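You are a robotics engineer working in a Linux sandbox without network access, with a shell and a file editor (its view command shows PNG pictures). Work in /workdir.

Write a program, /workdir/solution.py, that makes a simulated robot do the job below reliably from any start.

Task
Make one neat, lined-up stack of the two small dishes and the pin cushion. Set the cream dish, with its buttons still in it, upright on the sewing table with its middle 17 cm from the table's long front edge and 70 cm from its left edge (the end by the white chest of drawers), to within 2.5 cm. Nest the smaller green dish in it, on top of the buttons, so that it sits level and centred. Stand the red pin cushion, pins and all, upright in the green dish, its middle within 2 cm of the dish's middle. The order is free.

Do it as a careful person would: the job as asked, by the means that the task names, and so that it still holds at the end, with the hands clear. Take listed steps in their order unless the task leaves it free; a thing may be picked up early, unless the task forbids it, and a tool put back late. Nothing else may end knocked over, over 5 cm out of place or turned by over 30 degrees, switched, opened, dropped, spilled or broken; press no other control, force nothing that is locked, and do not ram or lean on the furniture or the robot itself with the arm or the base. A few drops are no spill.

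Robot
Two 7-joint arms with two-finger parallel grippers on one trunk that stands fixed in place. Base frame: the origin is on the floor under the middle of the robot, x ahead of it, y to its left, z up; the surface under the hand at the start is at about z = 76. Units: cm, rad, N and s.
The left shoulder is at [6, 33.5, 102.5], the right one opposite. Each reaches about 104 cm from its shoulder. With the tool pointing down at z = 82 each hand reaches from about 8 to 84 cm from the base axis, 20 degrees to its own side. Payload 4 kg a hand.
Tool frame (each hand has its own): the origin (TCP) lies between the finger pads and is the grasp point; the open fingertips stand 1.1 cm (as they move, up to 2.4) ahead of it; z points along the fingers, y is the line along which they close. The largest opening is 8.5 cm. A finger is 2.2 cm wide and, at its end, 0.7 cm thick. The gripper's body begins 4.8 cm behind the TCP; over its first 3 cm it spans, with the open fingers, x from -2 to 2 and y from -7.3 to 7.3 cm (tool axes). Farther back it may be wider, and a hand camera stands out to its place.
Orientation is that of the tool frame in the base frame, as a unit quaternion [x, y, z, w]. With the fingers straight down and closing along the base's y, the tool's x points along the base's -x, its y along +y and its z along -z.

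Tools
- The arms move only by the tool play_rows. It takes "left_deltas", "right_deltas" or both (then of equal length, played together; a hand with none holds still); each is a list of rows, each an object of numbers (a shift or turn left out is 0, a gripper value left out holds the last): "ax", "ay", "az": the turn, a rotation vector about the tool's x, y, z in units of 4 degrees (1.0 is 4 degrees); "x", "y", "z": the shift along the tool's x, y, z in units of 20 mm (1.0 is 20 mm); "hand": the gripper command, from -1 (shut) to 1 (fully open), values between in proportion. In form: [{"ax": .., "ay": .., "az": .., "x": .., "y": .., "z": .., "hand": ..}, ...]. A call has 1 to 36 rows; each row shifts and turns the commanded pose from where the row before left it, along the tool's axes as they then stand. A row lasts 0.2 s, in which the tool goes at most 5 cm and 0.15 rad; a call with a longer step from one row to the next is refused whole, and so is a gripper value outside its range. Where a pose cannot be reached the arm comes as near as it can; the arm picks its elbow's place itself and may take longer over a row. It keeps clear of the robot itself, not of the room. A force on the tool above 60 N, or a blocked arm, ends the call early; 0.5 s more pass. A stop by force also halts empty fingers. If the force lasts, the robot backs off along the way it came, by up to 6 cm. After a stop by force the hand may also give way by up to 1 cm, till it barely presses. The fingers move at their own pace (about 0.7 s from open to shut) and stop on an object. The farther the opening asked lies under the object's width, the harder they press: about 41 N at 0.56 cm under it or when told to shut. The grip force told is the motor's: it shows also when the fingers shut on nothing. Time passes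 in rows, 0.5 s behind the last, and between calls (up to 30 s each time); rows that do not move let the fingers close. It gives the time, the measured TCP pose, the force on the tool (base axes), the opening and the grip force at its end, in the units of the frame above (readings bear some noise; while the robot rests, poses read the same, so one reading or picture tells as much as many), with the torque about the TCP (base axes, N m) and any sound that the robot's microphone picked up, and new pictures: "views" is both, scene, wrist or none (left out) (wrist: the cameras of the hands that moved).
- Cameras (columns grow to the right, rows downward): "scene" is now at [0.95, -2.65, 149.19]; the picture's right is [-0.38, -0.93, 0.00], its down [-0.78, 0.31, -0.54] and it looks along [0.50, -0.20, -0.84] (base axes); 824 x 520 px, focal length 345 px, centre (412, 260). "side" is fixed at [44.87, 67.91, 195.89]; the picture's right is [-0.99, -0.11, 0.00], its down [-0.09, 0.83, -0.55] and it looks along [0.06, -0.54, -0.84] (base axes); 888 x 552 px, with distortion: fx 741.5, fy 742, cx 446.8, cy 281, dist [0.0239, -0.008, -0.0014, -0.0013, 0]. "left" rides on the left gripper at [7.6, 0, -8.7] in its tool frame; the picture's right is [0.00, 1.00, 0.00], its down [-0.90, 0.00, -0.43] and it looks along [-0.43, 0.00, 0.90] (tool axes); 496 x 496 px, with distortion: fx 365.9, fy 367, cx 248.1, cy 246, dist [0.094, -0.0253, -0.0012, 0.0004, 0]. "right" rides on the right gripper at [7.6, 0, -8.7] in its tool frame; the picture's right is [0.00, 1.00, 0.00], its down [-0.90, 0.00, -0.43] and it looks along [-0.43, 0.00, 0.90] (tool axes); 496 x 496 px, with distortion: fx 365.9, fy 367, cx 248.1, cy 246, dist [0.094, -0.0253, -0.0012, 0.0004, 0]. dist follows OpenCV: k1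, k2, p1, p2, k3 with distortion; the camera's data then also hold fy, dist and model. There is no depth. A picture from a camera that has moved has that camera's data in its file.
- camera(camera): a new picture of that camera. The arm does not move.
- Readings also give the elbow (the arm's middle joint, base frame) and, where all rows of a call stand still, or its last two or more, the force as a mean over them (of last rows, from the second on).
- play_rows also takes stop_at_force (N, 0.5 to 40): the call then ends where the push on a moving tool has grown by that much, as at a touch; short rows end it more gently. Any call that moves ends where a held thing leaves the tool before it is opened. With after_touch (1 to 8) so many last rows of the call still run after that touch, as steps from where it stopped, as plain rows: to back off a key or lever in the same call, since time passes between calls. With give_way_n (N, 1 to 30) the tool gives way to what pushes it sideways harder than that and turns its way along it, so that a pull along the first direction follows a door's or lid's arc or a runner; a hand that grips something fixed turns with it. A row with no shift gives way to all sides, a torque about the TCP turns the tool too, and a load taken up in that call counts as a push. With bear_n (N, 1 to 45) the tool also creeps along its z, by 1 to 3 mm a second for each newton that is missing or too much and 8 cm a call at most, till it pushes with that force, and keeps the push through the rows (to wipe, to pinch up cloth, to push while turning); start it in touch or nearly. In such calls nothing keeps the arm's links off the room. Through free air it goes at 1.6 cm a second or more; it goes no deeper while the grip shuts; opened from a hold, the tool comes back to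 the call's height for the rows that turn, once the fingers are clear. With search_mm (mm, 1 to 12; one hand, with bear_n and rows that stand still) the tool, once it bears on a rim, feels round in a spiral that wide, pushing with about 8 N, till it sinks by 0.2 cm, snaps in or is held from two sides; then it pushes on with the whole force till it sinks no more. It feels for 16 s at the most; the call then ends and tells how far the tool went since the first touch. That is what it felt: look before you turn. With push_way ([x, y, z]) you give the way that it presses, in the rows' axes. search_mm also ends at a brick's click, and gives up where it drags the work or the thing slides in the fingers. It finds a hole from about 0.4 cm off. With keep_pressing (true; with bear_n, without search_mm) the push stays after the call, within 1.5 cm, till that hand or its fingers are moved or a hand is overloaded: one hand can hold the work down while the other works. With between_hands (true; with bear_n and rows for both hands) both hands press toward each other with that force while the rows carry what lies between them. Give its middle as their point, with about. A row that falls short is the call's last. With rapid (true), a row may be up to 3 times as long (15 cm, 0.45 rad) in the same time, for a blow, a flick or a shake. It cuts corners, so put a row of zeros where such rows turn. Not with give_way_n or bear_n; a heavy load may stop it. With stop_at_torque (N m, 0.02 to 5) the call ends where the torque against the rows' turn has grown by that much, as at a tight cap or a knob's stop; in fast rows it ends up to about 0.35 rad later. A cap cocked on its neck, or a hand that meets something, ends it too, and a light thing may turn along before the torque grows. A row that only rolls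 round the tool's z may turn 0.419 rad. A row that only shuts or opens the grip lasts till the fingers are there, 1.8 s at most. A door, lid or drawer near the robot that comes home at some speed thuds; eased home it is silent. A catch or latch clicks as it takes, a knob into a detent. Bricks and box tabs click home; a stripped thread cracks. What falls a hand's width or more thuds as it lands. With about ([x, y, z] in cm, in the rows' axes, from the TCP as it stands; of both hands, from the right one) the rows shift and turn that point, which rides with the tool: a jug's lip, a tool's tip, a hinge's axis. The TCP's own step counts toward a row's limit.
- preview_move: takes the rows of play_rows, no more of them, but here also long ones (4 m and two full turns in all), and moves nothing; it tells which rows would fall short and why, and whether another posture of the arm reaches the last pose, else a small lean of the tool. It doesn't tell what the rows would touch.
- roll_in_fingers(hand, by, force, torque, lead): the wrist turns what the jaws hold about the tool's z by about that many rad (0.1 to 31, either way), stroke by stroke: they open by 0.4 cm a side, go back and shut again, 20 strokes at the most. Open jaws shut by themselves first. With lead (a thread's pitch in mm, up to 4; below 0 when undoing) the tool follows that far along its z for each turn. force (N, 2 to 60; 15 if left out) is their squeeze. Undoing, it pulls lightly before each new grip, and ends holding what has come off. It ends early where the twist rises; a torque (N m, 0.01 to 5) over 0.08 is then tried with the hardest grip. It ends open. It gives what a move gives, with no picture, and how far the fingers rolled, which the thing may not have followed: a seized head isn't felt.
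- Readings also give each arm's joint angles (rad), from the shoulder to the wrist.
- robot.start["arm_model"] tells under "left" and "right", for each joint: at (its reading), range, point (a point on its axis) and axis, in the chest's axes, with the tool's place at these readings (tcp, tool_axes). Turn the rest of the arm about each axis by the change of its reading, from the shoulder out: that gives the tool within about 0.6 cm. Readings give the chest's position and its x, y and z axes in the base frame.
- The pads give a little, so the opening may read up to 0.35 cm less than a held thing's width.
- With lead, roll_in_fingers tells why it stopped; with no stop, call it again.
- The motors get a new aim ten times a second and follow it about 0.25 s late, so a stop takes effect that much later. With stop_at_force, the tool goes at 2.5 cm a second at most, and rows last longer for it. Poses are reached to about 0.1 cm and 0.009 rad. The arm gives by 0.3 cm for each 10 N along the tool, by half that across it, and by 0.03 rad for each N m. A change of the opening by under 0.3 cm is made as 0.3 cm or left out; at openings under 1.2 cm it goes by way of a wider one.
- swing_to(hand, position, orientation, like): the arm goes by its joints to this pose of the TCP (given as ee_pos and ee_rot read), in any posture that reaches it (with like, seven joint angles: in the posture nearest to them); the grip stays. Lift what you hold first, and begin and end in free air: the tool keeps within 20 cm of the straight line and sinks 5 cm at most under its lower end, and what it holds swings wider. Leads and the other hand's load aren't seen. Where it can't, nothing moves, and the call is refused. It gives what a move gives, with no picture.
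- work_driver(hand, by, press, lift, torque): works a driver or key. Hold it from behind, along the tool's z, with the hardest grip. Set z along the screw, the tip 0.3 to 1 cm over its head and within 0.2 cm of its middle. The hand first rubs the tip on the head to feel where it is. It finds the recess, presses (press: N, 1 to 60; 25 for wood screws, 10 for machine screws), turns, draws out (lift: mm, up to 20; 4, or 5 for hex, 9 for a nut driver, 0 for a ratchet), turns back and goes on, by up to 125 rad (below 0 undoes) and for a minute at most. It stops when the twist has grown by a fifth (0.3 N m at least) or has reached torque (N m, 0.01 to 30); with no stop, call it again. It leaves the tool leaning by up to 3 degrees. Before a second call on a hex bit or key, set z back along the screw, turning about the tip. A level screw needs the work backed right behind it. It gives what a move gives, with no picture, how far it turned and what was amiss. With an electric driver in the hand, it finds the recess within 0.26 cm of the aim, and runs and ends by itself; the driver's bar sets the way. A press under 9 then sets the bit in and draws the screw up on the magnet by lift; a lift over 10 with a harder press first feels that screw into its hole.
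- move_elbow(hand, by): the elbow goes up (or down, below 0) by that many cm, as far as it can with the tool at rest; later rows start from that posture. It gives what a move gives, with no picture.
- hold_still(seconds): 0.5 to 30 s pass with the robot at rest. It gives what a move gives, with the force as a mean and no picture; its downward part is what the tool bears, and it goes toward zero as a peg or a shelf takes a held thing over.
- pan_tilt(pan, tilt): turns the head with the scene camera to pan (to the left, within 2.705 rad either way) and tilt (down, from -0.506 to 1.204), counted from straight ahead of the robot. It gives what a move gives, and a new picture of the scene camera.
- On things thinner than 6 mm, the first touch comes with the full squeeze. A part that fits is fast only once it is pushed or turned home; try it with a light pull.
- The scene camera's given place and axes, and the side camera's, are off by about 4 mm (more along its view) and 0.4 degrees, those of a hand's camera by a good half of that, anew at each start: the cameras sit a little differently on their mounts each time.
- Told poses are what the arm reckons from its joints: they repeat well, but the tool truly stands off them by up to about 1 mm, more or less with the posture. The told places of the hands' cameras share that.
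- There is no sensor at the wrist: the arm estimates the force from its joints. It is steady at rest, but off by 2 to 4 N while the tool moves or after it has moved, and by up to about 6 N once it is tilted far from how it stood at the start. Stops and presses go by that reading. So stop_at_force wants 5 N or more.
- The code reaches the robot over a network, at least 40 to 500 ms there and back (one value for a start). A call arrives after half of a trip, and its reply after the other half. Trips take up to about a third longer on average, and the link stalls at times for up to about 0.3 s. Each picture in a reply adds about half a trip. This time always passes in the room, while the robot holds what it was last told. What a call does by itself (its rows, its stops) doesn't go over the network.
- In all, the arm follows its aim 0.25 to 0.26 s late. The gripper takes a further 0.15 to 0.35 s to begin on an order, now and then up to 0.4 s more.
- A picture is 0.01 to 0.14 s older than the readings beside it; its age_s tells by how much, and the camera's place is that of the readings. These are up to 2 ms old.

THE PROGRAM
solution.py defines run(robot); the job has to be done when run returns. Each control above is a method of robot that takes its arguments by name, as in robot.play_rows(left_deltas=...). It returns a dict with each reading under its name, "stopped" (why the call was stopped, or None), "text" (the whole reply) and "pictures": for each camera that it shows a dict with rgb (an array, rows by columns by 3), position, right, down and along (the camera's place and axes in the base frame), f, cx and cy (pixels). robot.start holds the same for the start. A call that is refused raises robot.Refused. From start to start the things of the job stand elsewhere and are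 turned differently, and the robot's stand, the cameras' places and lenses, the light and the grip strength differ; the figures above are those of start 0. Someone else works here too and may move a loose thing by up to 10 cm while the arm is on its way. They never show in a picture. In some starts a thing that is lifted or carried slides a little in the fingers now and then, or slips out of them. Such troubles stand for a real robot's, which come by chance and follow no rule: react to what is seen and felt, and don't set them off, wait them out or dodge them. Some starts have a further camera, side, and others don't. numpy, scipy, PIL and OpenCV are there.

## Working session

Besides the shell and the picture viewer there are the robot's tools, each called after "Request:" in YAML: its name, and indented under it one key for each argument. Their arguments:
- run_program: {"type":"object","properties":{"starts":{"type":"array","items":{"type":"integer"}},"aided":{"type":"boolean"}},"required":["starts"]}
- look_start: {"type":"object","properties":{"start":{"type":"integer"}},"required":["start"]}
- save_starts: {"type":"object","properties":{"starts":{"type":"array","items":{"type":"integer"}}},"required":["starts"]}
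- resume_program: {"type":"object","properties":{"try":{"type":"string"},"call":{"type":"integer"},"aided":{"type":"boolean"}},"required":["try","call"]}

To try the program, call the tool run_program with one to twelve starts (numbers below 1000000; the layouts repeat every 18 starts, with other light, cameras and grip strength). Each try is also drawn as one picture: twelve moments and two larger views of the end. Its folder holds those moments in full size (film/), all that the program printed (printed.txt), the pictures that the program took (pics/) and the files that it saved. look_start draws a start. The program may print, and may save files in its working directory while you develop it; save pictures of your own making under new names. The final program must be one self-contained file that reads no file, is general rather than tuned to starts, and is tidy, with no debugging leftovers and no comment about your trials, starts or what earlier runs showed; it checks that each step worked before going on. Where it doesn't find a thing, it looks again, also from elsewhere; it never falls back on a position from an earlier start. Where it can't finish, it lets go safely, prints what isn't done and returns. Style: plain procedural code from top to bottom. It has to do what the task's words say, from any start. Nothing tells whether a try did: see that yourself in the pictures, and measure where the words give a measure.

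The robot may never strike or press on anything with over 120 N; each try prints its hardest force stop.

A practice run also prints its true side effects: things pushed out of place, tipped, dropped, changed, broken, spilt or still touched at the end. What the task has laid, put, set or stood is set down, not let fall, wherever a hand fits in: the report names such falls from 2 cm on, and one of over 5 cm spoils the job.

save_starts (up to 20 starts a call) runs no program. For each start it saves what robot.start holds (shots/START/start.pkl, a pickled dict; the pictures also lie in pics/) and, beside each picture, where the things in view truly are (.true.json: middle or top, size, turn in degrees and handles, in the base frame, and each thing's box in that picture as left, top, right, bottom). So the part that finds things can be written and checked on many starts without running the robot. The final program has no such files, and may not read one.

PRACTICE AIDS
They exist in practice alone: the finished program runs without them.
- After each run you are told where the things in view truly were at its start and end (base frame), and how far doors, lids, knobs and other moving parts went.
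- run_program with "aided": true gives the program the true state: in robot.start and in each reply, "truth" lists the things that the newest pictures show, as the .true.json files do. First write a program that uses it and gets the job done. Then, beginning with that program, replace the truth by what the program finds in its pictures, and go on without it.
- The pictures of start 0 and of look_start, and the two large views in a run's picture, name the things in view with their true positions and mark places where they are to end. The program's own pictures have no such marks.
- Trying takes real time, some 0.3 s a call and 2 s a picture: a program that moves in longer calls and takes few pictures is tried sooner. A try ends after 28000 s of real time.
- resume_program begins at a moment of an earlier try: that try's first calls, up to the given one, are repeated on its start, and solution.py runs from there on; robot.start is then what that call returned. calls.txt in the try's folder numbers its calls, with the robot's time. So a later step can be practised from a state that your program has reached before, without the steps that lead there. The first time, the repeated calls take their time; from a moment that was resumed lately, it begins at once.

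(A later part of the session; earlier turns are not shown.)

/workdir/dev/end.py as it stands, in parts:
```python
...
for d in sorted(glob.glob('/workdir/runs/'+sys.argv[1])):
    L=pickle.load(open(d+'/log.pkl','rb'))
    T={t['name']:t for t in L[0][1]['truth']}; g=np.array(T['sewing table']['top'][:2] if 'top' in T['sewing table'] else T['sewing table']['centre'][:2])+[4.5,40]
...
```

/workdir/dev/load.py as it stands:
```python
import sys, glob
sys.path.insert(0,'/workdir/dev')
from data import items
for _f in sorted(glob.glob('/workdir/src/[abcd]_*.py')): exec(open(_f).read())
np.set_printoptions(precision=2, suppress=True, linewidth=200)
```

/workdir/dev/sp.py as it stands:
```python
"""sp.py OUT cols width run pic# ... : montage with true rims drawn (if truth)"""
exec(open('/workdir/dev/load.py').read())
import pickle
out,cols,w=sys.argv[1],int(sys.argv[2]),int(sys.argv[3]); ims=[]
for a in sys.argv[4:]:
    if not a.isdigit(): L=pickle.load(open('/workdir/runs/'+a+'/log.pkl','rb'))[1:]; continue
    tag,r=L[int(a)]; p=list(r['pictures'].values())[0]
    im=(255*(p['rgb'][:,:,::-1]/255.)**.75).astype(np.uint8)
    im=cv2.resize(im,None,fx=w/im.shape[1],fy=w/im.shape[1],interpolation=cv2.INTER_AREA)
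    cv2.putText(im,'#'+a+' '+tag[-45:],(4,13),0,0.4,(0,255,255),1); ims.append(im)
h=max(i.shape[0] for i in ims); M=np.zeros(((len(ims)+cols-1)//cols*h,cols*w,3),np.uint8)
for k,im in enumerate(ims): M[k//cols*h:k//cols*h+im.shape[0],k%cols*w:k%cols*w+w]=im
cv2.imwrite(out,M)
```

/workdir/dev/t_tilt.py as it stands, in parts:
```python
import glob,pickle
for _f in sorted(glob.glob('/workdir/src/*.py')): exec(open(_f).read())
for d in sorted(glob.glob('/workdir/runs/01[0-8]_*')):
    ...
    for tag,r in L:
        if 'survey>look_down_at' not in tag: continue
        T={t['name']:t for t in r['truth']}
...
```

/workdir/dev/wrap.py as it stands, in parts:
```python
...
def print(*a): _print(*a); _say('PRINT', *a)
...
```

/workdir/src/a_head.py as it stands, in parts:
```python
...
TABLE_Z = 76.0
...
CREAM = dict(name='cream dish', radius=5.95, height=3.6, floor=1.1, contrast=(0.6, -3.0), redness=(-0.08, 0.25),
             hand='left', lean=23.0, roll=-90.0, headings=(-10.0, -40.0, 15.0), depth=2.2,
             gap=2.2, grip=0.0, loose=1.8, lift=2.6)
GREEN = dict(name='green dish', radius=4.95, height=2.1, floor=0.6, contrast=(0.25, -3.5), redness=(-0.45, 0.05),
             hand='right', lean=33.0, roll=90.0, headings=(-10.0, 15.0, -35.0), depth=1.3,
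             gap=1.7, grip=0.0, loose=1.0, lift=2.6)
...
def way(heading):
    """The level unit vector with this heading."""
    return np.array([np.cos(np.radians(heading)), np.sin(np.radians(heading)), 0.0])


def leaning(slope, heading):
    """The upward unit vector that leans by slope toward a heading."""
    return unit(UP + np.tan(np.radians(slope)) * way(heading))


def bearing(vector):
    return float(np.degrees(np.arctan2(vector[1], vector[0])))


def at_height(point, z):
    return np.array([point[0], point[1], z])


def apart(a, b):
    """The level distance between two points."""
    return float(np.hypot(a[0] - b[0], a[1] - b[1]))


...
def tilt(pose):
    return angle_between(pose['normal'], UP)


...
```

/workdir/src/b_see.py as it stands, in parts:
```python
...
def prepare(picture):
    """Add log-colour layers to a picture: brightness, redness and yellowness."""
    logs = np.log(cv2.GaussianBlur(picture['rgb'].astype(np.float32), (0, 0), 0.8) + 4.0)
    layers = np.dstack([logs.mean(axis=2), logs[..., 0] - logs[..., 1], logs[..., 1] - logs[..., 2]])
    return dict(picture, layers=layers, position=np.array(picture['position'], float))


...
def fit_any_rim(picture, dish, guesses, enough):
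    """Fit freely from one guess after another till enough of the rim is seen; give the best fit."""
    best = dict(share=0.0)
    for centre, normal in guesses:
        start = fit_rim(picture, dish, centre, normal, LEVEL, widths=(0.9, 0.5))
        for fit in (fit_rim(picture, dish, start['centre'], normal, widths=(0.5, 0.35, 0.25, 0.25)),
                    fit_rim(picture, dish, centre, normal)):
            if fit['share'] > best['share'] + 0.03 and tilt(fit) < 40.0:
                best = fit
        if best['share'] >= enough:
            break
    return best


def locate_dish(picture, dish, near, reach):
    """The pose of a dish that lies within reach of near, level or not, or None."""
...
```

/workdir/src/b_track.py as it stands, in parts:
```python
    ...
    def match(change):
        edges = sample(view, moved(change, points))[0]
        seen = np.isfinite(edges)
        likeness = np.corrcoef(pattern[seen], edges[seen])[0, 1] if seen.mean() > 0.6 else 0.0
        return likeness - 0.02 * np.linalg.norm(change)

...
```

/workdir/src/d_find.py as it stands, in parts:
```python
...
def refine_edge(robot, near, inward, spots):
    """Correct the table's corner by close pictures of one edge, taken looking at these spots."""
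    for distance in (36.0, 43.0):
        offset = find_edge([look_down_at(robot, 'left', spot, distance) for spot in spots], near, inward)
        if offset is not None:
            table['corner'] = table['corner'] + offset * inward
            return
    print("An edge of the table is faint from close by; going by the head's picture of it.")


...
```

```bash
cd /workdir; cat > dev/events.py <<'EOF'
"""natural events in aided traces"""
import glob,re,numpy as np
n=0
for d in sorted(glob.glob('/workdir/runs/0*')):
    try: L=open(d+'/trace.txt').read().split('\n')
    except Exception: continue
    if not any('steps_left' in l for l in L): continue
    n+=1; first={};last={};out=[];fault=-99;call=0;gripped=set();sl=0
    for l in L:
        m=re.match(r'(\d+) ',l)
        if m: call=int(m[1])
        if 'FAULT' in l and ('drop' in l or 'slid' in l): fault=call
        for nm,c in re.findall(r'T:([a-z ]+) \[([^]]*)\]',l):
            c=np.array(eval(c)); first.setdefault(nm,c)
            if nm not in gripped and nm in last and np.linalg.norm(c-last[nm])>1.5: out.append('%s moved %.1f @%d'%(nm,np.linalg.norm(c-last[nm]),call))
            last[nm]=c
        if 'close_fingers>grip' in l: cur={'set':'button dish','nes':'pin dish','sta':'pin cushion'}[l.split()[2][:3]]; gripped.add(cur); sl=0
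        if 'measure_slide' in l and call-fault>45:
            v=[float(x) for x in re.findall(r'-?\d+\.\d+',l)]; s=np.linalg.norm(v[:3])
            if s>sl+.45: out.append('%s slide %.1f at %.0f'%(cur,s,np.linalg.norm((last[cur]-first[cur])[:2])))
            sl=max(sl,s)
        if 'slipped out' in l and call-fault>10: out.append('%s SLIP after %.0f'%(cur,np.linalg.norm((last[cur]-first[cur])[:2])))
    if out: print(d.split('/')[-1],'; '.join(out))
print(n,'runs')
EOF
python dev/events.py; grep see_stack runs/023_start5/trace.txt | tail -1 | cut -c1-300; python dev/sp.py v/a.png 4 330 023_start13 37 39 44 45
```

```text
009_start10 pin dish moved 6.6 @72
009_start11 pin dish moved 5.2 @62
010_start12 pin dish moved 9.6 @61
011_start1 pin dish SLIP after 23
012_start0 pin dish moved 5.7 @63
012_start4 pin dish moved 4.6 @62
012_start6 pin dish moved 6.8 @62
013_start0 pin cushion SLIP after 0; pin cushion SLIP after 2; pin cushion SLIP after 1; pin cushion SLIP after 2
013_start4 button dish slide 1.4 at 0; button dish slide 0.6 at 36
016_start13 pin dish moved 5.8 @60
017_start4 button dish slide 1.5 at 0
018_start6 pin dish moved 5.0 @63
021_start24 pin dish moved 5.4 @62
023_start4 pin dish SLIP after 0
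54 runs
      see_stack -> ({centre=[49.77 0.18 79.58] normal=[-0.01 -0.01 1.00] share=0.86}, {centre=[49.82 -0.06 79.53] normal=[-0.00 0.07 1.00] share=0.78}, {centre=[50.42 -1.56 79.95] normal=[0.00 0.00 1.00] score=0.44})
```

View /workdir/v/a.png

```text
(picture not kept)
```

```bash
cd /workdir; cat > dev/t_lean.py <<'EOF'
import glob,pickle,time
for _f in sorted(glob.glob('/workdir/src/*.py')): exec(open(_f).read().replace('tilt(fit) < 40.0','tilt(fit) < 55.0'))
np.set_printoptions(precision=2,suppress=True)
def locate_leaning(picture, cream):
    guesses = [(at_height(cream['centre'] + distance * way(heading), TABLE_Z + height), leaning(slope, heading))
               for distance, height, slope in ((8.6, 4.0, 44.0), (9.8, 3.7, 32.0)) for heading in range(0, 360, 12)]
    return fit_any_rim(picture, GREEN, guesses, 0.85)
for d in ['023_start13','023_start5','023_start0','021_start22','021_start25','021_start28','021_start26']:
    L=pickle.load(open('runs/'+d+'/log.pkl','rb'))[1:]; k=0
    for tag,r in L:
        if 'survey>look_down_at' not in tag: continue
        T={t['name']:t for t in r['truth']}
        if 'button dish' not in T or T['button dish']['centre'][0]>55: continue
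        g=T.get('pin dish')
        if g and apart(g['centre'],T['button dish']['centre'])<1: continue
        k+=1
        if k>(5 if d=='023_start5' else 2): break
        p=prepare(r['pictures']['right'])
        cream=locate_dish(p,CREAM,at_height(T['button dish']['centre'],79.6),12.)
        t=time.time(); f=locate_leaning(p,cream); t=time.time()-t
        print(d,tag[:3],'true',g and (g['centre'],g['tilt'],'off %.1f'%apart(g['centre'],T['button dish']['centre'])),'fit share %.2f'%f['share'],*([f['centre'],'t%.0f b%.0f'%(tilt(f),bearing(f['normal']))] if f['share'] else []),'%.1fs'%t)
EOF
python dev/t_lean.py
```

```text
023_start13 52  true ([72.6, -11.3, 77.1], 0, 'off 33.8') fit share 0.29 [42.44 -0.75 94.49] t45 b36 1.3s
023_start13 91  true ([47.2, -1.4, 79.2], 44, 'off 7.8') fit share 0.88 [47.33 -1.9  80.51] t42 b-54 1.4s
023_start5 52  true ([77.6, -17.0, 77.1], 0, 'off 33.6') fit share 0.32 [58.69 -6.87 79.97] t36 b-122 1.2s
023_start5 92  true ([54.0, -6.2, 79.0], 38, 'off 8.3') fit share 0.93 [54.11 -6.24 79.7 ] t37 b-53 0.7s
023_start5 115 true ([54.0, -6.2, 79.0], 38, 'off 8.3') fit share 0.94 [54.13 -6.25 79.7 ] t37 b-53 0.7s
023_start5 139 true ([54.0, -6.2, 79.0], 38, 'off 8.3') fit share 0.88 [54.12 -6.24 79.66] t37 b-53 0.6s
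023_start5 163 true ([54.0, -6.2, 79.0], 38, 'off 8.3') fit share 0.93 [54.11 -6.24 79.69] t37 b-53 0.8s
023_start0 52  true ([67.9, -17.4, 77.1], 0, 'off 34.7') fit share 0.39 [38.35 -5.35 93.33] t37 b84 1.8sTraceback (most recent call last):
  File "/workdir/dev/t_lean.py", line 20, in <module>
    t=time.time(); f=locate_leaning(p,cream); t=time.time()-t
                     ~~~~~~~~~~~~~~^^^^^^^^^
  File "/workdir/dev/t_lean.py", line 5, in locate_leaning
    guesses = [(at_height(cream['centre'] + distance * way(heading), TABLE_Z + height), leaning(slope, heading))
                          ~~~~~^^^^^^^^^^
TypeError: 'NoneType' object is not subscriptable
```

```bash
cd /workdir; ls; wc -l src/*.py; cat mk.sh; cat src/f_job.py
```

```text
crops.py
dev
mk.sh
mont.py
pics
runs
shots
solution.py
src
start0
summ.py
v
  125 src/a_head.py
  249 src/b_see.py
   66 src/b_track.py
  107 src/c_move.py
  100 src/d_find.py
  268 src/e_take.py
  193 src/f_job.py
 1108 total
#!/bin/sh
# ./mk.sh [extra dev files]  -> solution.py
cat src/*.py "$@" > solution.py && python -m py_compile solution.py && rm -rf __pycache__ && wc -l solution.py


# ---------------------------------------------------------------- the steps

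def wanted_heading(thing, failures):
    return table['heading'] + thing['headings'][failures // 2 % len(thing['headings'])]


def placing_heading(thing, place, base):
    """Near the robot, a hand works from its own side."""
    pose = dict(centre=at_height(place, TABLE_Z + base + thing['height']), normal=UP)
    return choose_heading(thing, pose, -WORK_HEADING * SIDE[thing['hand']])


def set_cream_dish(robot, cream, goal, failures):
    last_heading = placing_heading(CREAM, goal, 0.0)
    grasp = take(robot, CREAM, cream, wanted_heading(CREAM, failures))
    if grasp is not None:
        carry(robot, CREAM, grasp, goal, CLEARANCE, last_heading)
        put_down(robot, CREAM, grasp, 0.0)
    park(robot, 'left')


def bring_over_stack(robot, thing, grasp, stack, seen_before):
    """Carry a thing low to the stack's side, see if the stack has moved, and go just over its rim to its middle.

    Tell if it got there. Over the rim there is nowhere to put it down, so every slide is made up for.
    """
    over = CREAM['height'] + 1.2
    offset = at_height(in_base(thing['hand'], grasp)['centre'] - stack, 0.0)
    distance = CREAM['radius'] + thing['radius'] + (5.0 if thing is CUSHION else 3.0)
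    if np.linalg.norm(offset) > distance:
        # It comes in from the hand's own side, where it could be picked up again.
        side = stack + distance * way(np.clip(-60.0, bearing(offset) - 35.0, bearing(offset) + 35.0))
        if not carry(robot, thing, grasp, side, CLEARANCE, placing_heading(thing, stack, over)):
            return False
        seen = glance(look_around(robot, *HEAD_AHEAD), CREAM, stack, 12.0)
        if seen is not None and seen_before is not None and apart(seen['centre'], seen_before['centre']) > 0.8:
            print('The stack has been moved; going to where it is now.')
            stack = stack + seen['centre'] - seen_before['centre']
    return carry(robot, thing, grasp, stack, over, placing_heading(thing, stack, over), leg=5.0, play=np.inf)


def nest_green_dish(robot, stack, failures):
    seen_before = glance(look_around(robot, *HEAD_AHEAD), CREAM, stack, 3.0)
    grasp = take(robot, GREEN, seek(robot, GREEN), wanted_heading(GREEN, failures), stack)
    if grasp is not None and bring_over_stack(robot, GREEN, grasp, stack, seen_before):
        # The outer finger does not fit between the walls: the dish slides the last bit as the fingers part.
        position, rotation = tool_pose('right')
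        position = at_height(position + 0.3 * way(tool_heading('right')), TABLE_Z + CREAM['height'] + 2.35)
        move(robot, 'right', position, rotation, step=0.3, touch=7.0)
        loosen(robot, GREEN)
        back_off(robot, GREEN)
    elif grasp is not None:
        put_down(robot, GREEN, grasp, 0.0)
    park(robot, 'right')


def stand_cushion(robot, stack, cushion, failures):
    """Fetch the cushion from the table or, if it is given, shift it within the green dish."""
    seen_before = glance(look_around(robot, *HEAD_AHEAD), CREAM, stack, 3.0)
    if cushion is None:
        grasp = take(robot, CUSHION, seek(robot, CUSHION), wanted_heading(CUSHION, failures), stack)
    else:
        grasp = take(robot, CUSHION, cushion, WORK_HEADING)
    if grasp is not None:
        held, heading = in_base('right', grasp), tool_heading('right')
        if tipped(held):
            print('The pin cushion lay tipped; standing it up.')
            there = cushion is not None
            carry(robot, CUSHION, grasp, stack if there else held['centre'], base_height(CUSHION, held), heading)
        else:
            # From beside the machine it has to come straight out before the hand turns.
            out = held['centre'] - 12.0 * way(heading)
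            free = apart(held['centre'], stack) < 35.0 or carry(robot, CUSHION, grasp, out, CUSHION['lift'], heading)
            there = free and bring_over_stack(robot, CUSHION, grasp, stack, seen_before)
        put_down(robot, CUSHION, grasp, STACK_FLOOR if there else 0.0)
    park(robot, 'right')


def level_green_dish(robot, cream, green):
    """Rub the green dish down gently on its high side, so that a button that rides on others slips off them."""
    rotation = aim(0.0, WORK_HEADING, GREEN['roll'])
    spot = at_height(cream['centre'] - 1.5 * way(bearing(green['normal'])), TABLE_Z + STACK_FLOOR + TIP)
    if move(robot, 'right', spot + 7.0 * UP, rotation, gap=0.0):
        move(robot, 'right', spot - 0.5 * UP, rotation, step=0.3, touch=6.0)
        circles = 0.25 * np.array([way(angle) for angle in range(0, 3 * 360, 40)])
        keep(robot.play_rows(right_deltas=[dict(x=x, y=y) for x, y, _ in circles.tolist()], bear_n=8.0))
        shift(robot, 'right', 6.0 * UP, step=1.0)
    park(robot, 'right')


def push_stack(robot, stack, goal):
    """Push the cream dish to its place with two fingers set a little apart."""
    heading, gap = bearing(goal - stack), 0.8 * CREAM['radius']
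    behind = np.sqrt(CREAM['radius'] ** 2 - (gap / 2) ** 2) + 1.1
    end = at_height(goal - behind * way(heading), TABLE_Z + CREAM['height'] + 1.2)
    start = at_height(stack - (behind + 1.5) * way(heading), end[2])
    for hand in sorted(SIDE, key=lambda name: -SIDE[name] * start[1]):
        for roll in (0.0, 180.0):
            rotation = aim(0.0, heading, roll)
            try:
                swing(robot, hand, start + 20.0 * UP, rotation, PARK_JOINTS)
            except robot.Refused:
                continue
            if (move(robot, hand, start + 7.0 * UP, rotation, gap=gap)
                    and move(robot, hand, start, rotation, step=0.5, touch=8.0)):
                move(robot, hand, end, rotation, step=0.3, touch=12.0)
                shift(robot, hand, -1.5 * way(heading), step=0.5)
            shift(robot, hand, 12.0 * UP, step=2.0)
            park(robot, hand)
            return
    raise RuntimeError('the stack is out of reach')


def steps_left(goal, cream, green, cushion):
    """What is still to be done, in order."""
    steps = []
    if green is not None and (apart(green['centre'], cream['centre']) > 0.9
                              or angle_between(green['normal'], cream['normal']) > (4.5 if cushion else 3.0)):
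        steps.append(LEVEL_GREEN)
    if apart(cream['centre'], goal) > 1.5 or tilt(cream) > 4.5:
        steps.append(SET_CREAM if green is None and cushion is None else PUSH_STACK)
    if green is None:
        steps.append(NEST_GREEN)
    if green is None or cushion is None or apart(cushion['centre'], green['centre']) > 1.7 or tipped(cushion):
        steps.append(STAND_CUSHION)
    return steps


def next_step(steps, tried, cushion):
    """The first of the steps that is worth a try, or None. A green dish that stays aslant does not hold up the rest."""
    for step in steps:
        if step == LEVEL_GREEN and (cushion is not None or tried.count(step) == 3):
            continue
        if tried.count(step) == ATTEMPTS:
            raise RuntimeError('%d tries failed' % ATTEMPTS)
        return step
    return None


def try_step(robot, step, failures, goal, cream, green, cushion):
    if step == SET_CREAM:
        set_cream_dish(robot, cream, goal, failures)
    elif step == NEST_GREEN:
        nest_green_dish(robot, cream['centre'], failures)
    elif step == STAND_CUSHION:
        stand_cushion(robot, green['centre'], cushion, failures)
    elif step == LEVEL_GREEN:
        level_green_dish(robot, cream, green)
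    else:
        push_stack(robot, cream['centre'], goal)


def give_up(robot):
    """Set down whatever a hand still holds, and put both hands aside."""
    try:
        for thing in (CREAM, GREEN, CUSHION):
            if holds(thing):
                shift(robot, thing['hand'], -6.0 * UP, step=0.3, touch=7.0)
                loosen(robot, thing)
                back_off(robot, thing)
        for hand in SIDE:
            park(robot, hand)
    except robot.Refused as reason:
        print('The hands stay where they are: %s' % reason)


def run(robot):
    """Look at the stack, make one try at the next step, and look again, till all is in place."""
    keep(robot.start)
    steps, tried = [SET_CREAM, NEST_GREEN, STAND_CUSHION], []
    try:
        for hand in SIDE:
            park(robot, hand)
        goal = find_goal(robot)
        while True:
            cream, green, cushion = survey(robot, goal)
            steps = steps_left(goal, cream, green, cushion)
            step = next_step(steps, tried, cushion)
            if step is None:
                break
            try_step(robot, step, tried.count(step), goal, cream, green, cushion)
            tried.append(step)
    except (RuntimeError, robot.Refused) as reason:
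        print('Stopping: %s.' % reason)
        give_up(robot)
    if steps:
        print('Not done: %s.' % ', '.join(steps))
    else:
        print('Done. Off their places: the cream dish %.1f cm, the green dish %.1f cm, the pin cushion %.1f cm.'
              % (apart(cream['centre'], goal), apart(green['centre'], cream['centre']),
                 apart(cushion['centre'], green['centre'])))
```

```bash
cd /workdir; cat src/a_head.py src/b_see.py
```

```text
"""Stack the cream dish, the green dish and the pin cushion on the sewing table.

The left hand sets the cream dish at the place measured from the table's edges. The right hand nests the
green dish in it and stands the cushion in that. A look from above after every try tells what is left to do.

Lengths are in cm and angles in degrees, in the robot's base frame, unless noted.
A thing's pose is a dict with its centre (for a dish, that of the rim) and its normal.
"""
import cv2
import numpy as np
from scipy.optimize import least_squares
from scipy.spatial.transform import Rotation

UP = np.array([0.0, 0.0, 1.0])
LEVEL = np.eye(3)[:2]
TABLE_Z = 76.0
FROM_FRONT, FROM_LEFT = 17.0, 70.0
MACHINE = (39.5, 98.3)  # the sewing machine takes up the table beyond these distances from the same edges

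# radius, height: of a dish's rim, or the cushion's radius and the height of its middle.
# floor: the height of what the next thing stands on, which in the cream dish is the buttons.
# contrast, redness: the mix of brightness and redness that sets a dish off, and the range of its redness.
# lean, roll, headings: of the tool that takes it, best heading first. A dish is pinched depth below its rim.
# gap, grip, loose: the openings asked for the approach, for holding and for letting go.
# lift: how far it is raised before the grip is checked.
CREAM = dict(name='cream dish', radius=5.95, height=3.6, floor=1.1, contrast=(0.6, -3.0), redness=(-0.08, 0.25),
             hand='left', lean=23.0, roll=-90.0, headings=(-10.0, -40.0, 15.0), depth=2.2,
             gap=2.2, grip=0.0, loose=1.8, lift=2.6)
GREEN = dict(name='green dish', radius=4.95, height=2.1, floor=0.6, contrast=(0.25, -3.5), redness=(-0.45, 0.05),
             hand='right', lean=33.0, roll=90.0, headings=(-10.0, 15.0, -35.0), depth=1.3,
             gap=1.7, grip=0.0, loose=1.0, lift=2.6)
CUSHION = dict(name='pin cushion', radius=3.4, height=2.25,
               hand='right', lean=62.0, roll=180.0, headings=(-40.0, -30.0, -45.0),
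               gap=8.5, grip=5.5, loose=7.6, lift=1.2)
CUSHION_AXES = np.array([CUSHION['radius'], CUSHION['radius'], CUSHION['height']])
TIPPED, TIPPED_RISE = 36.0, 0.45  # the tilt of a cushion that rests on its pins, and how much that lifts its middle
STACK_FLOOR = CREAM['floor'] + GREEN['floor']
CLEARANCE = 2.6       # of a carried thing over the table and the small tools on it
PLAY = 0.7            # how far a thing may slide in the fingers before it is taken anew
ATTEMPTS = 10         # at each step
SPOKES = 72           # points at which a rim is measured

OPEN = 8.5
TIP = 2.4             # how far the nearly shut fingertips stand ahead of the TCP
WRIST = 31.0          # how far the wrist's centre lies behind it
WRIST_RANGE = (28.0, 71.8)  # of its distance from the shoulder
CAMERA_AT, CAMERA_LOOKS = np.array([7.6, 0.0, -8.7]), np.array([-0.43, 0.0, 0.903])
SIDE = dict(left=1.0, right=-1.0)
HEAD_AHEAD = (0.0, 0.85)  # pan and tilt, rad
WORK_HEADING = 85.0   # of the right hand at the stack; the left hand mirrors it
PARK_JOINTS = [-0.6, 0.0, 0.0, 1.8, 0.0, 1.3, 2.1]

SET_CREAM, NEST_GREEN, STAND_CUSHION = 'set the cream dish', 'nest the green dish', 'stand the pin cushion'
LEVEL_GREEN, PUSH_STACK = 'level the green dish', 'push the stack to its place'

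readings = {}         # the robot's latest
table = {}            # its front left corner and the heading square to its front edge
left_lying = {}       # by name, the likely pose of a thing that had to be let go on the way


# ---------------------------------------------------------------- geometry

def unit(vector):
    vector = np.asarray(vector, float)
    return vector / np.linalg.norm(vector, axis=-1, keepdims=True)


def way(heading):
    """The level unit vector with this heading."""
    return np.array([np.cos(np.radians(heading)), np.sin(np.radians(heading)), 0.0])


def leaning(slope, heading):
    """The upward unit vector that leans by slope toward a heading."""
    return unit(UP + np.tan(np.radians(slope)) * way(heading))


def bearing(vector):
    return float(np.degrees(np.arctan2(vector[1], vector[0])))


def at_height(point, z):
    return np.array([point[0], point[1], z])


def apart(a, b):
    """The level distance between two points."""
    return float(np.hypot(a[0] - b[0], a[1] - b[1]))


def angle_between(a, b):
    return float(np.degrees(np.arccos(np.clip(unit(a) @ unit(b), -1.0, 1.0))))


def turn_onto(a, b):
    """The shortest rotation that takes the unit vector a to b."""
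    return Rotation.from_quat(np.r_[np.cross(a, b), 1.0 + a @ b]).as_matrix()


def aim(lean, heading, roll):
    """The tool pointing down, leant toward a heading and rolled about its fingers."""
    return Rotation.from_euler('ZYZ', [heading, 180.0 - lean, roll], degrees=True).as_matrix()


def on_table(back, from_left, z=TABLE_Z):
    """A point given by its distances from the table's front and left edges."""
    return at_height(table['corner'] + back * way(table['heading']) + from_left * way(table['heading'] - 90), z)


def tilt(pose):
    return angle_between(pose['normal'], UP)


def tipped(cushion):
    return tilt(cushion) > TIPPED / 2


def base_height(thing, pose):
    """The height of a thing's lowest point over the table."""
    slope = np.radians(tilt(pose))
    if thing is CUSHION:
        below = np.hypot(thing['height'] * np.cos(slope), thing['radius'] * np.sin(slope))
    else:
        below = thing['height'] + 0.7 * thing['radius'] * np.sin(slope)
    return pose['centre'][2] - below - TABLE_Z


# ---------------------------------------------------------------- pictures

def prepare(picture):
    """Add log-colour layers to a picture: brightness, redness and yellowness."""
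    logs = np.log(cv2.GaussianBlur(picture['rgb'].astype(np.float32), (0, 0), 0.8) + 4.0)
    layers = np.dstack([logs.mean(axis=2), logs[..., 0] - logs[..., 1], logs[..., 1] - logs[..., 2]])
    return dict(picture, layers=layers, position=np.array(picture['position'], float))


def project(picture, points):
    """Pixels of base-frame points; points far out of view land outside the picture."""
    offset = points - picture['position']
    depth = np.maximum(offset @ picture['along'], 1e-3)
    x, y = offset @ picture['right'] / depth, offset @ picture['down'] / depth
    k1, k2, p1, p2, k3 = picture.get('dist', (0.0,) * 5)
    r2 = np.minimum(x * x + y * y, 2.0)
    gain = 1 + r2 * (k1 + r2 * (k2 + r2 * k3))
    u = x * gain + 2 * p1 * x * y + p2 * (r2 + 2 * x * x)
    v = y * gain + 2 * p2 * x * y + p1 * (r2 + 2 * y * y)
    pixels = np.stack([picture['cx'] + picture['f'] * u, picture['cy'] + picture.get('fy', picture['f']) * v], -1)
    return np.clip(pixels, -1e4, 1e4)


def sample(picture, points):
    """The layers at a two-dimensional array of base-frame points; NaN out of view."""
    pixels = project(picture, points).astype(np.float32)
    return cv2.remap(picture['layers'], pixels, None, cv2.INTER_LINEAR,
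                     borderMode=cv2.BORDER_CONSTANT, borderValue=(np.nan,) * 3)


def level_grid(middle, reach, step):
    """Points of a level rectangle; rows run along x, columns along y."""
    reach = np.broadcast_to(reach, 2)
    xs = middle[0] + np.arange(-reach[0], reach[0] + step / 2, step)
    ys = middle[1] + np.arange(-reach[1], reach[1] + step / 2, step)
    x, y = np.meshgrid(xs, ys, indexing='ij')
    return np.dstack([x, y, np.full_like(x, middle[2])])


def ramp(value, low, high):
    """0 at low, 1 at high, level beyond both."""
    return np.nan_to_num(np.clip((value - low) / (high - low), 0.0, 1.0))


# ---------------------------------------------------------------- the table

def edge_evidence(picture, origin, inward, lengths, offsets, width, full=0.25):
    """How well a wooden top ends at each offset (columns) along a line (rows), 0 to 1."""
    along = np.cross(UP, inward)
    points = origin + lengths[:, None, None] * along + offsets[None, :, None] * inward
    inner, outer = sample(picture, points + width * inward), sample(picture, points - width * inward)
    step = inner - outer
    change = np.maximum(step[..., 0], step[..., 1] + step[..., 2])
    return ramp(change, 0.02, full) * ramp(inner[..., 1] + inner[..., 2], 0.1, 0.3)


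def best_offset(evidence, offsets):
    """The middle of the strongest ridge of evidence, and its strength."""
    strength = evidence.mean(axis=0)
    peak = int(np.argmax(strength))
    near = np.abs(offsets - offsets[peak]) < 1.0
    weights = np.maximum(strength - 0.7 * strength[peak], 0.0) * near + 1e-9 * near
    return float(offsets @ weights / weights.sum()), float(strength[peak])


def find_corner(picture):
    """From afar: the table's front left corner and the heading square to its front edge."""
    origin, offsets = UP * TABLE_Z, np.arange(10.0, 50.0, 0.2)
    lengths = np.arange(-20.0, 50.0, 1.0)
    fits = [best_offset(edge_evidence(picture, origin, way(heading), lengths, offsets, 0.2, 0.8), offsets) + (heading,)
            for heading in np.arange(-15.0, 15.1, 0.5)]
    distance, strength, heading = max(fits, key=lambda fit: fit[1])
    if strength < 0.3:
        return None
    origin = origin + distance * way(heading)
    offsets = np.arange(-100.0, -40.0, 0.2)
    evidence = edge_evidence(picture, origin, way(heading - 90), np.arange(2.0, 40.0, 0.5), offsets, 0.5)
    distance, strength = best_offset(evidence, offsets)
    return (origin + distance * way(heading - 90), heading) if strength > 0.55 else None


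def find_edge(pictures, near, inward):
    """From close by: how far inward of near a table edge lies, or None.

    Only edges at the table's height agree between the pictures; those on the floor shift.
    Thin seams do not agree between the two widths.
    """
    offsets, lengths = np.arange(-3.5, 3.5, 0.05), np.arange(-6.0, 6.0, 0.2)
    evidence = np.min([edge_evidence(picture, near, inward, lengths, offsets, width)
                       for picture in pictures for width in (0.25, 0.55)], axis=0)
    offset, strength = best_offset(evidence, offsets)
    return offset if strength > 0.35 else None


# ---------------------------------------------------------------- the dishes

def rim_spokes(normal):
    first = unit(np.cross([0.0, 1.0, 0.0], normal))
    angles = np.linspace(0, 2 * np.pi, SPOKES, endpoint=False)[:, None]
    return np.cos(angles) * first + np.sin(angles) * np.cross(normal, first)


def dish_coloured(layers, dish, leeway=0.0):
    low, high = dish['redness']
    return (layers[..., 1] > low) & (layers[..., 1] < high + leeway) & (np.abs(layers[..., 2] - 0.1) < 0.25 + leeway)


def search_rim(picture, dish, middle, reach):
    """The centres of the best few level rings of the dish's size and colour, at the height of middle."""
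    step, radius = 0.25, dish['radius']
    grid = level_grid(middle, np.add(reach, radius), step)
    layers = sample(picture, grid)
    shade = np.maximum(layers[..., :2], np.mean(dish['redness'])) @ dish['contrast'] - np.abs(layers[..., 2] - 0.1)
    slopes = np.nan_to_num(np.gradient(cv2.GaussianBlur(shade, (0, 0), 0.8), step))
    slopes /= np.hypot(*slopes) + 0.15

    spots = level_grid(np.zeros(3), radius + 1.0, step)
    distance = np.maximum(np.linalg.norm(spots, axis=2), 1e-6)
    ring = np.exp(-0.5 * ((distance - radius) / 0.2) ** 2)
    score = sum(cv2.filter2D(slopes[i], -1, -spots[..., i] / distance * ring / ring.sum(),
                             borderType=cv2.BORDER_CONSTANT) for i in range(2))
    wall = (distance > radius - 1.2) & (distance < radius - 0.2)
    coloured = np.float32(dish_coloured(layers, dish))
    score = score * cv2.filter2D(coloured, -1, wall / wall.sum(), borderType=cv2.BORDER_CONSTANT)
    peaks = score >= cv2.dilate(score, np.ones((17, 17), np.uint8))
    return grid[peaks][np.argsort(-score[peaks])[:6]]


def rim_edges(picture, dish, centre, normal, width):
    """On each spoke, the point within width of the rim where the dish's colour ends most sharply."""
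    spokes = rim_spokes(normal)
    offsets = np.arange(-width - 0.12, width + 0.121, 0.03)
    points = centre + spokes[:, None] * (dish['radius'] + offsets)[None, :, None]
    layers = sample(picture, points)
    step = np.nan_to_num(layers[:, :-8] - layers[:, 8:])
    fall = np.maximum(step[..., :2] * dish['contrast'], 0.0).sum(axis=2) + np.abs(step[..., 2])
    fall *= dish_coloured(layers[:, :-8], dish, 0.1) * np.exp(-0.5 * (offsets[4:-4] / (1.2 * width)) ** 2)
    index = np.argmax(fall, axis=1)
    return points[np.arange(SPOKES), index + 4][fall.max(axis=1) > 0.06]


def rim_misses(pose, rays, eye, radius):
    """How far outside the rim the rays meet its plane; pose is a centre and two slopes."""
    normal = np.array([pose[3], pose[4], 1.0])
    hits = eye + rays * ((pose[:3] - eye) @ normal / (rays @ normal))[:, None]
    return np.linalg.norm(hits - pose[:3], axis=1) - radius


def fit_rim(picture, dish, centre, normal, shifts=None, widths=(0.9, 0.6, 0.4, 0.25, 0.25)):
    """Fit the rim from a first guess. Give its pose and the share of it that was seen.

    With shifts, it keeps its slope and moves only along these directions.
    """
    freedom = np.diag([1.0, 1.0, 1.0, 0.15, 0.15]) if shifts is None else np.pad(shifts, ((0, 0), (0, 2)))
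    guess, change, eye = np.r_[centre, normal[:2] / normal[2]], np.zeros(len(freedom)), picture['position']
    pixel = np.linalg.norm(centre - eye) / picture['f']
    radius = dish['radius'] + 0.6 * pixel  # a pale rim blurs outward
    for width in widths:
        rays = rim_edges(picture, dish, centre, normal, width + pixel) - eye
        if len(rays) < 12:
            return dict(centre=centre, normal=normal, share=0.0)
        change = least_squares(lambda c: np.r_[rim_misses(guess + c @ freedom, rays, eye, radius), 0.02 * c],
                               change, loss='cauchy', f_scale=width / 4).x
        fitted = guess + change @ freedom
        centre, normal = fitted[:3], unit([fitted[3], fitted[4], 1.0])
    on_rim = np.abs(rim_misses(fitted, rays, eye, radius)) < 0.06 + 0.6 * pixel
    return dict(centre=centre, normal=normal, share=float(on_rim.sum() / SPOKES))


def fit_any_rim(picture, dish, guesses, enough):
    """Fit freely from one guess after another till enough of the rim is seen; give the best fit."""
    best = dict(share=0.0)
    for centre, normal in guesses:
        start = fit_rim(picture, dish, centre, normal, LEVEL, widths=(0.9, 0.5))
        for fit in (fit_rim(picture, dish, start['centre'], normal, widths=(0.5, 0.35, 0.25, 0.25)),
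                    fit_rim(picture, dish, centre, normal)):
            if fit['share'] > best['share'] + 0.03 and tilt(fit) < 40.0:
                best = fit
        if best['share'] >= enough:
            break
    return best


def locate_dish(picture, dish, near, reach):
    """The pose of a dish that lies within reach of near, level or not, or None."""
    centres = search_rim(picture, dish, near, reach)
    guesses = [(centre, UP) for centre in centres[:3]]
    guesses += [(centres[0] + UP * lift, leaning(slope, heading))
                for slope, lift in ((11.0, 0.5), (24.0, 1.0)) for heading in range(0, 360, 60)]
    fit = fit_any_rim(picture, dish, guesses, 0.85)
    return fit if fit['share'] > 0.65 and -1.5 < base_height(dish, fit) < 5.0 else None


# ---------------------------------------------------------------- the pin cushion

def cushion_template(picture, middle, normal, step):
    """Cap, belt and surround of the cushion, as they fall on the level of its middle."""
    to_ball = turn_onto(UP, normal) / CUSHION_AXES
    rays = unit((level_grid(middle, 7.0, step) - picture['position']) @ to_ball)
    eye = (picture['position'] - middle - 0.3 * UP) @ to_ball  # its shaded underside hardly shows
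    nearest = eye - rays * (rays @ eye)[..., None]
    miss = np.linalg.norm(nearest, axis=2)
    height = nearest[..., 2] - rays[..., 2] * np.sqrt(np.maximum(1 - miss ** 2, 0.0))
    body = ramp(miss, 1.08, 0.92)
    cap = ramp(height, 0.35, 0.7)
    parts = body * cap, body * (1 - cap), (1 - body) * (miss < 1.35)
    return [np.float32(part / max(part.sum(), 1.0)) for part in parts]


def search_cushion(picture, middle, normal, reach, step):
    """The best match for a teal cap over a red belt at the height of middle: its pose and score."""
    grid = level_grid(middle, reach + 7.0, step)
    layers = sample(picture, grid)
    red = np.float32(ramp(layers[..., 1], 0.3, 0.6) * ramp(layers[..., 1] - layers[..., 2], 0.1, 0.4))
    teal = np.float32(ramp(layers[..., 1], -0.05, -0.45))
    cap, belt, surround = cushion_template(picture, middle, normal, step)
    in_cap = cv2.matchTemplate(teal - red, cap, cv2.TM_CCORR)
    in_belt = cv2.matchTemplate(red, belt, cv2.TM_CCORR)
    outside = cv2.matchTemplate(red + teal, surround, cv2.TM_CCORR)
    score = np.sqrt(np.maximum(in_cap, 0.0) * np.maximum(in_belt, 0.0)) - 0.7 * outside
    best = np.unravel_index(np.argmax(score), score.shape)
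    return dict(centre=grid[best[0] + len(cap) // 2, best[1] + len(cap) // 2], normal=normal, score=float(score[best]))


def best_match(matches):
    return max(matches, key=lambda match: match['score'])


def locate_cushion(picture, near, reach):
    """The pose of the cushion, upright or tipped, or None. Upright, its middle would be within reach of near.

    The search goes tile by tile, as the view changes across the table.
    """
    tiles = level_grid(near, np.floor((np.asarray(reach) + 4.9) / 10.0) * 10.0, 10.0).reshape(-1, 3)
    upright = best_match(search_cushion(picture, tile, UP, 5.0, 0.25) for tile in tiles)
    raised = upright['centre'] + TIPPED_RISE * UP
    aslant = best_match(search_cushion(picture, raised, leaning(TIPPED, heading), 3.0, 0.25)
                        for heading in range(0, 360, 20))
    upright, aslant = (search_cushion(picture, pose['centre'], pose['normal'], 1.5, 0.1) for pose in (upright, aslant))
    pose = aslant if aslant['score'] > upright['score'] + 0.05 else upright
    return pose if pose['score'] > 0.2 else None


def locate(picture, thing, near, reach):
    if thing is CUSHION:
        return locate_cushion(picture, near, reach)
    return locate_dish(picture, thing, near, reach)
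```

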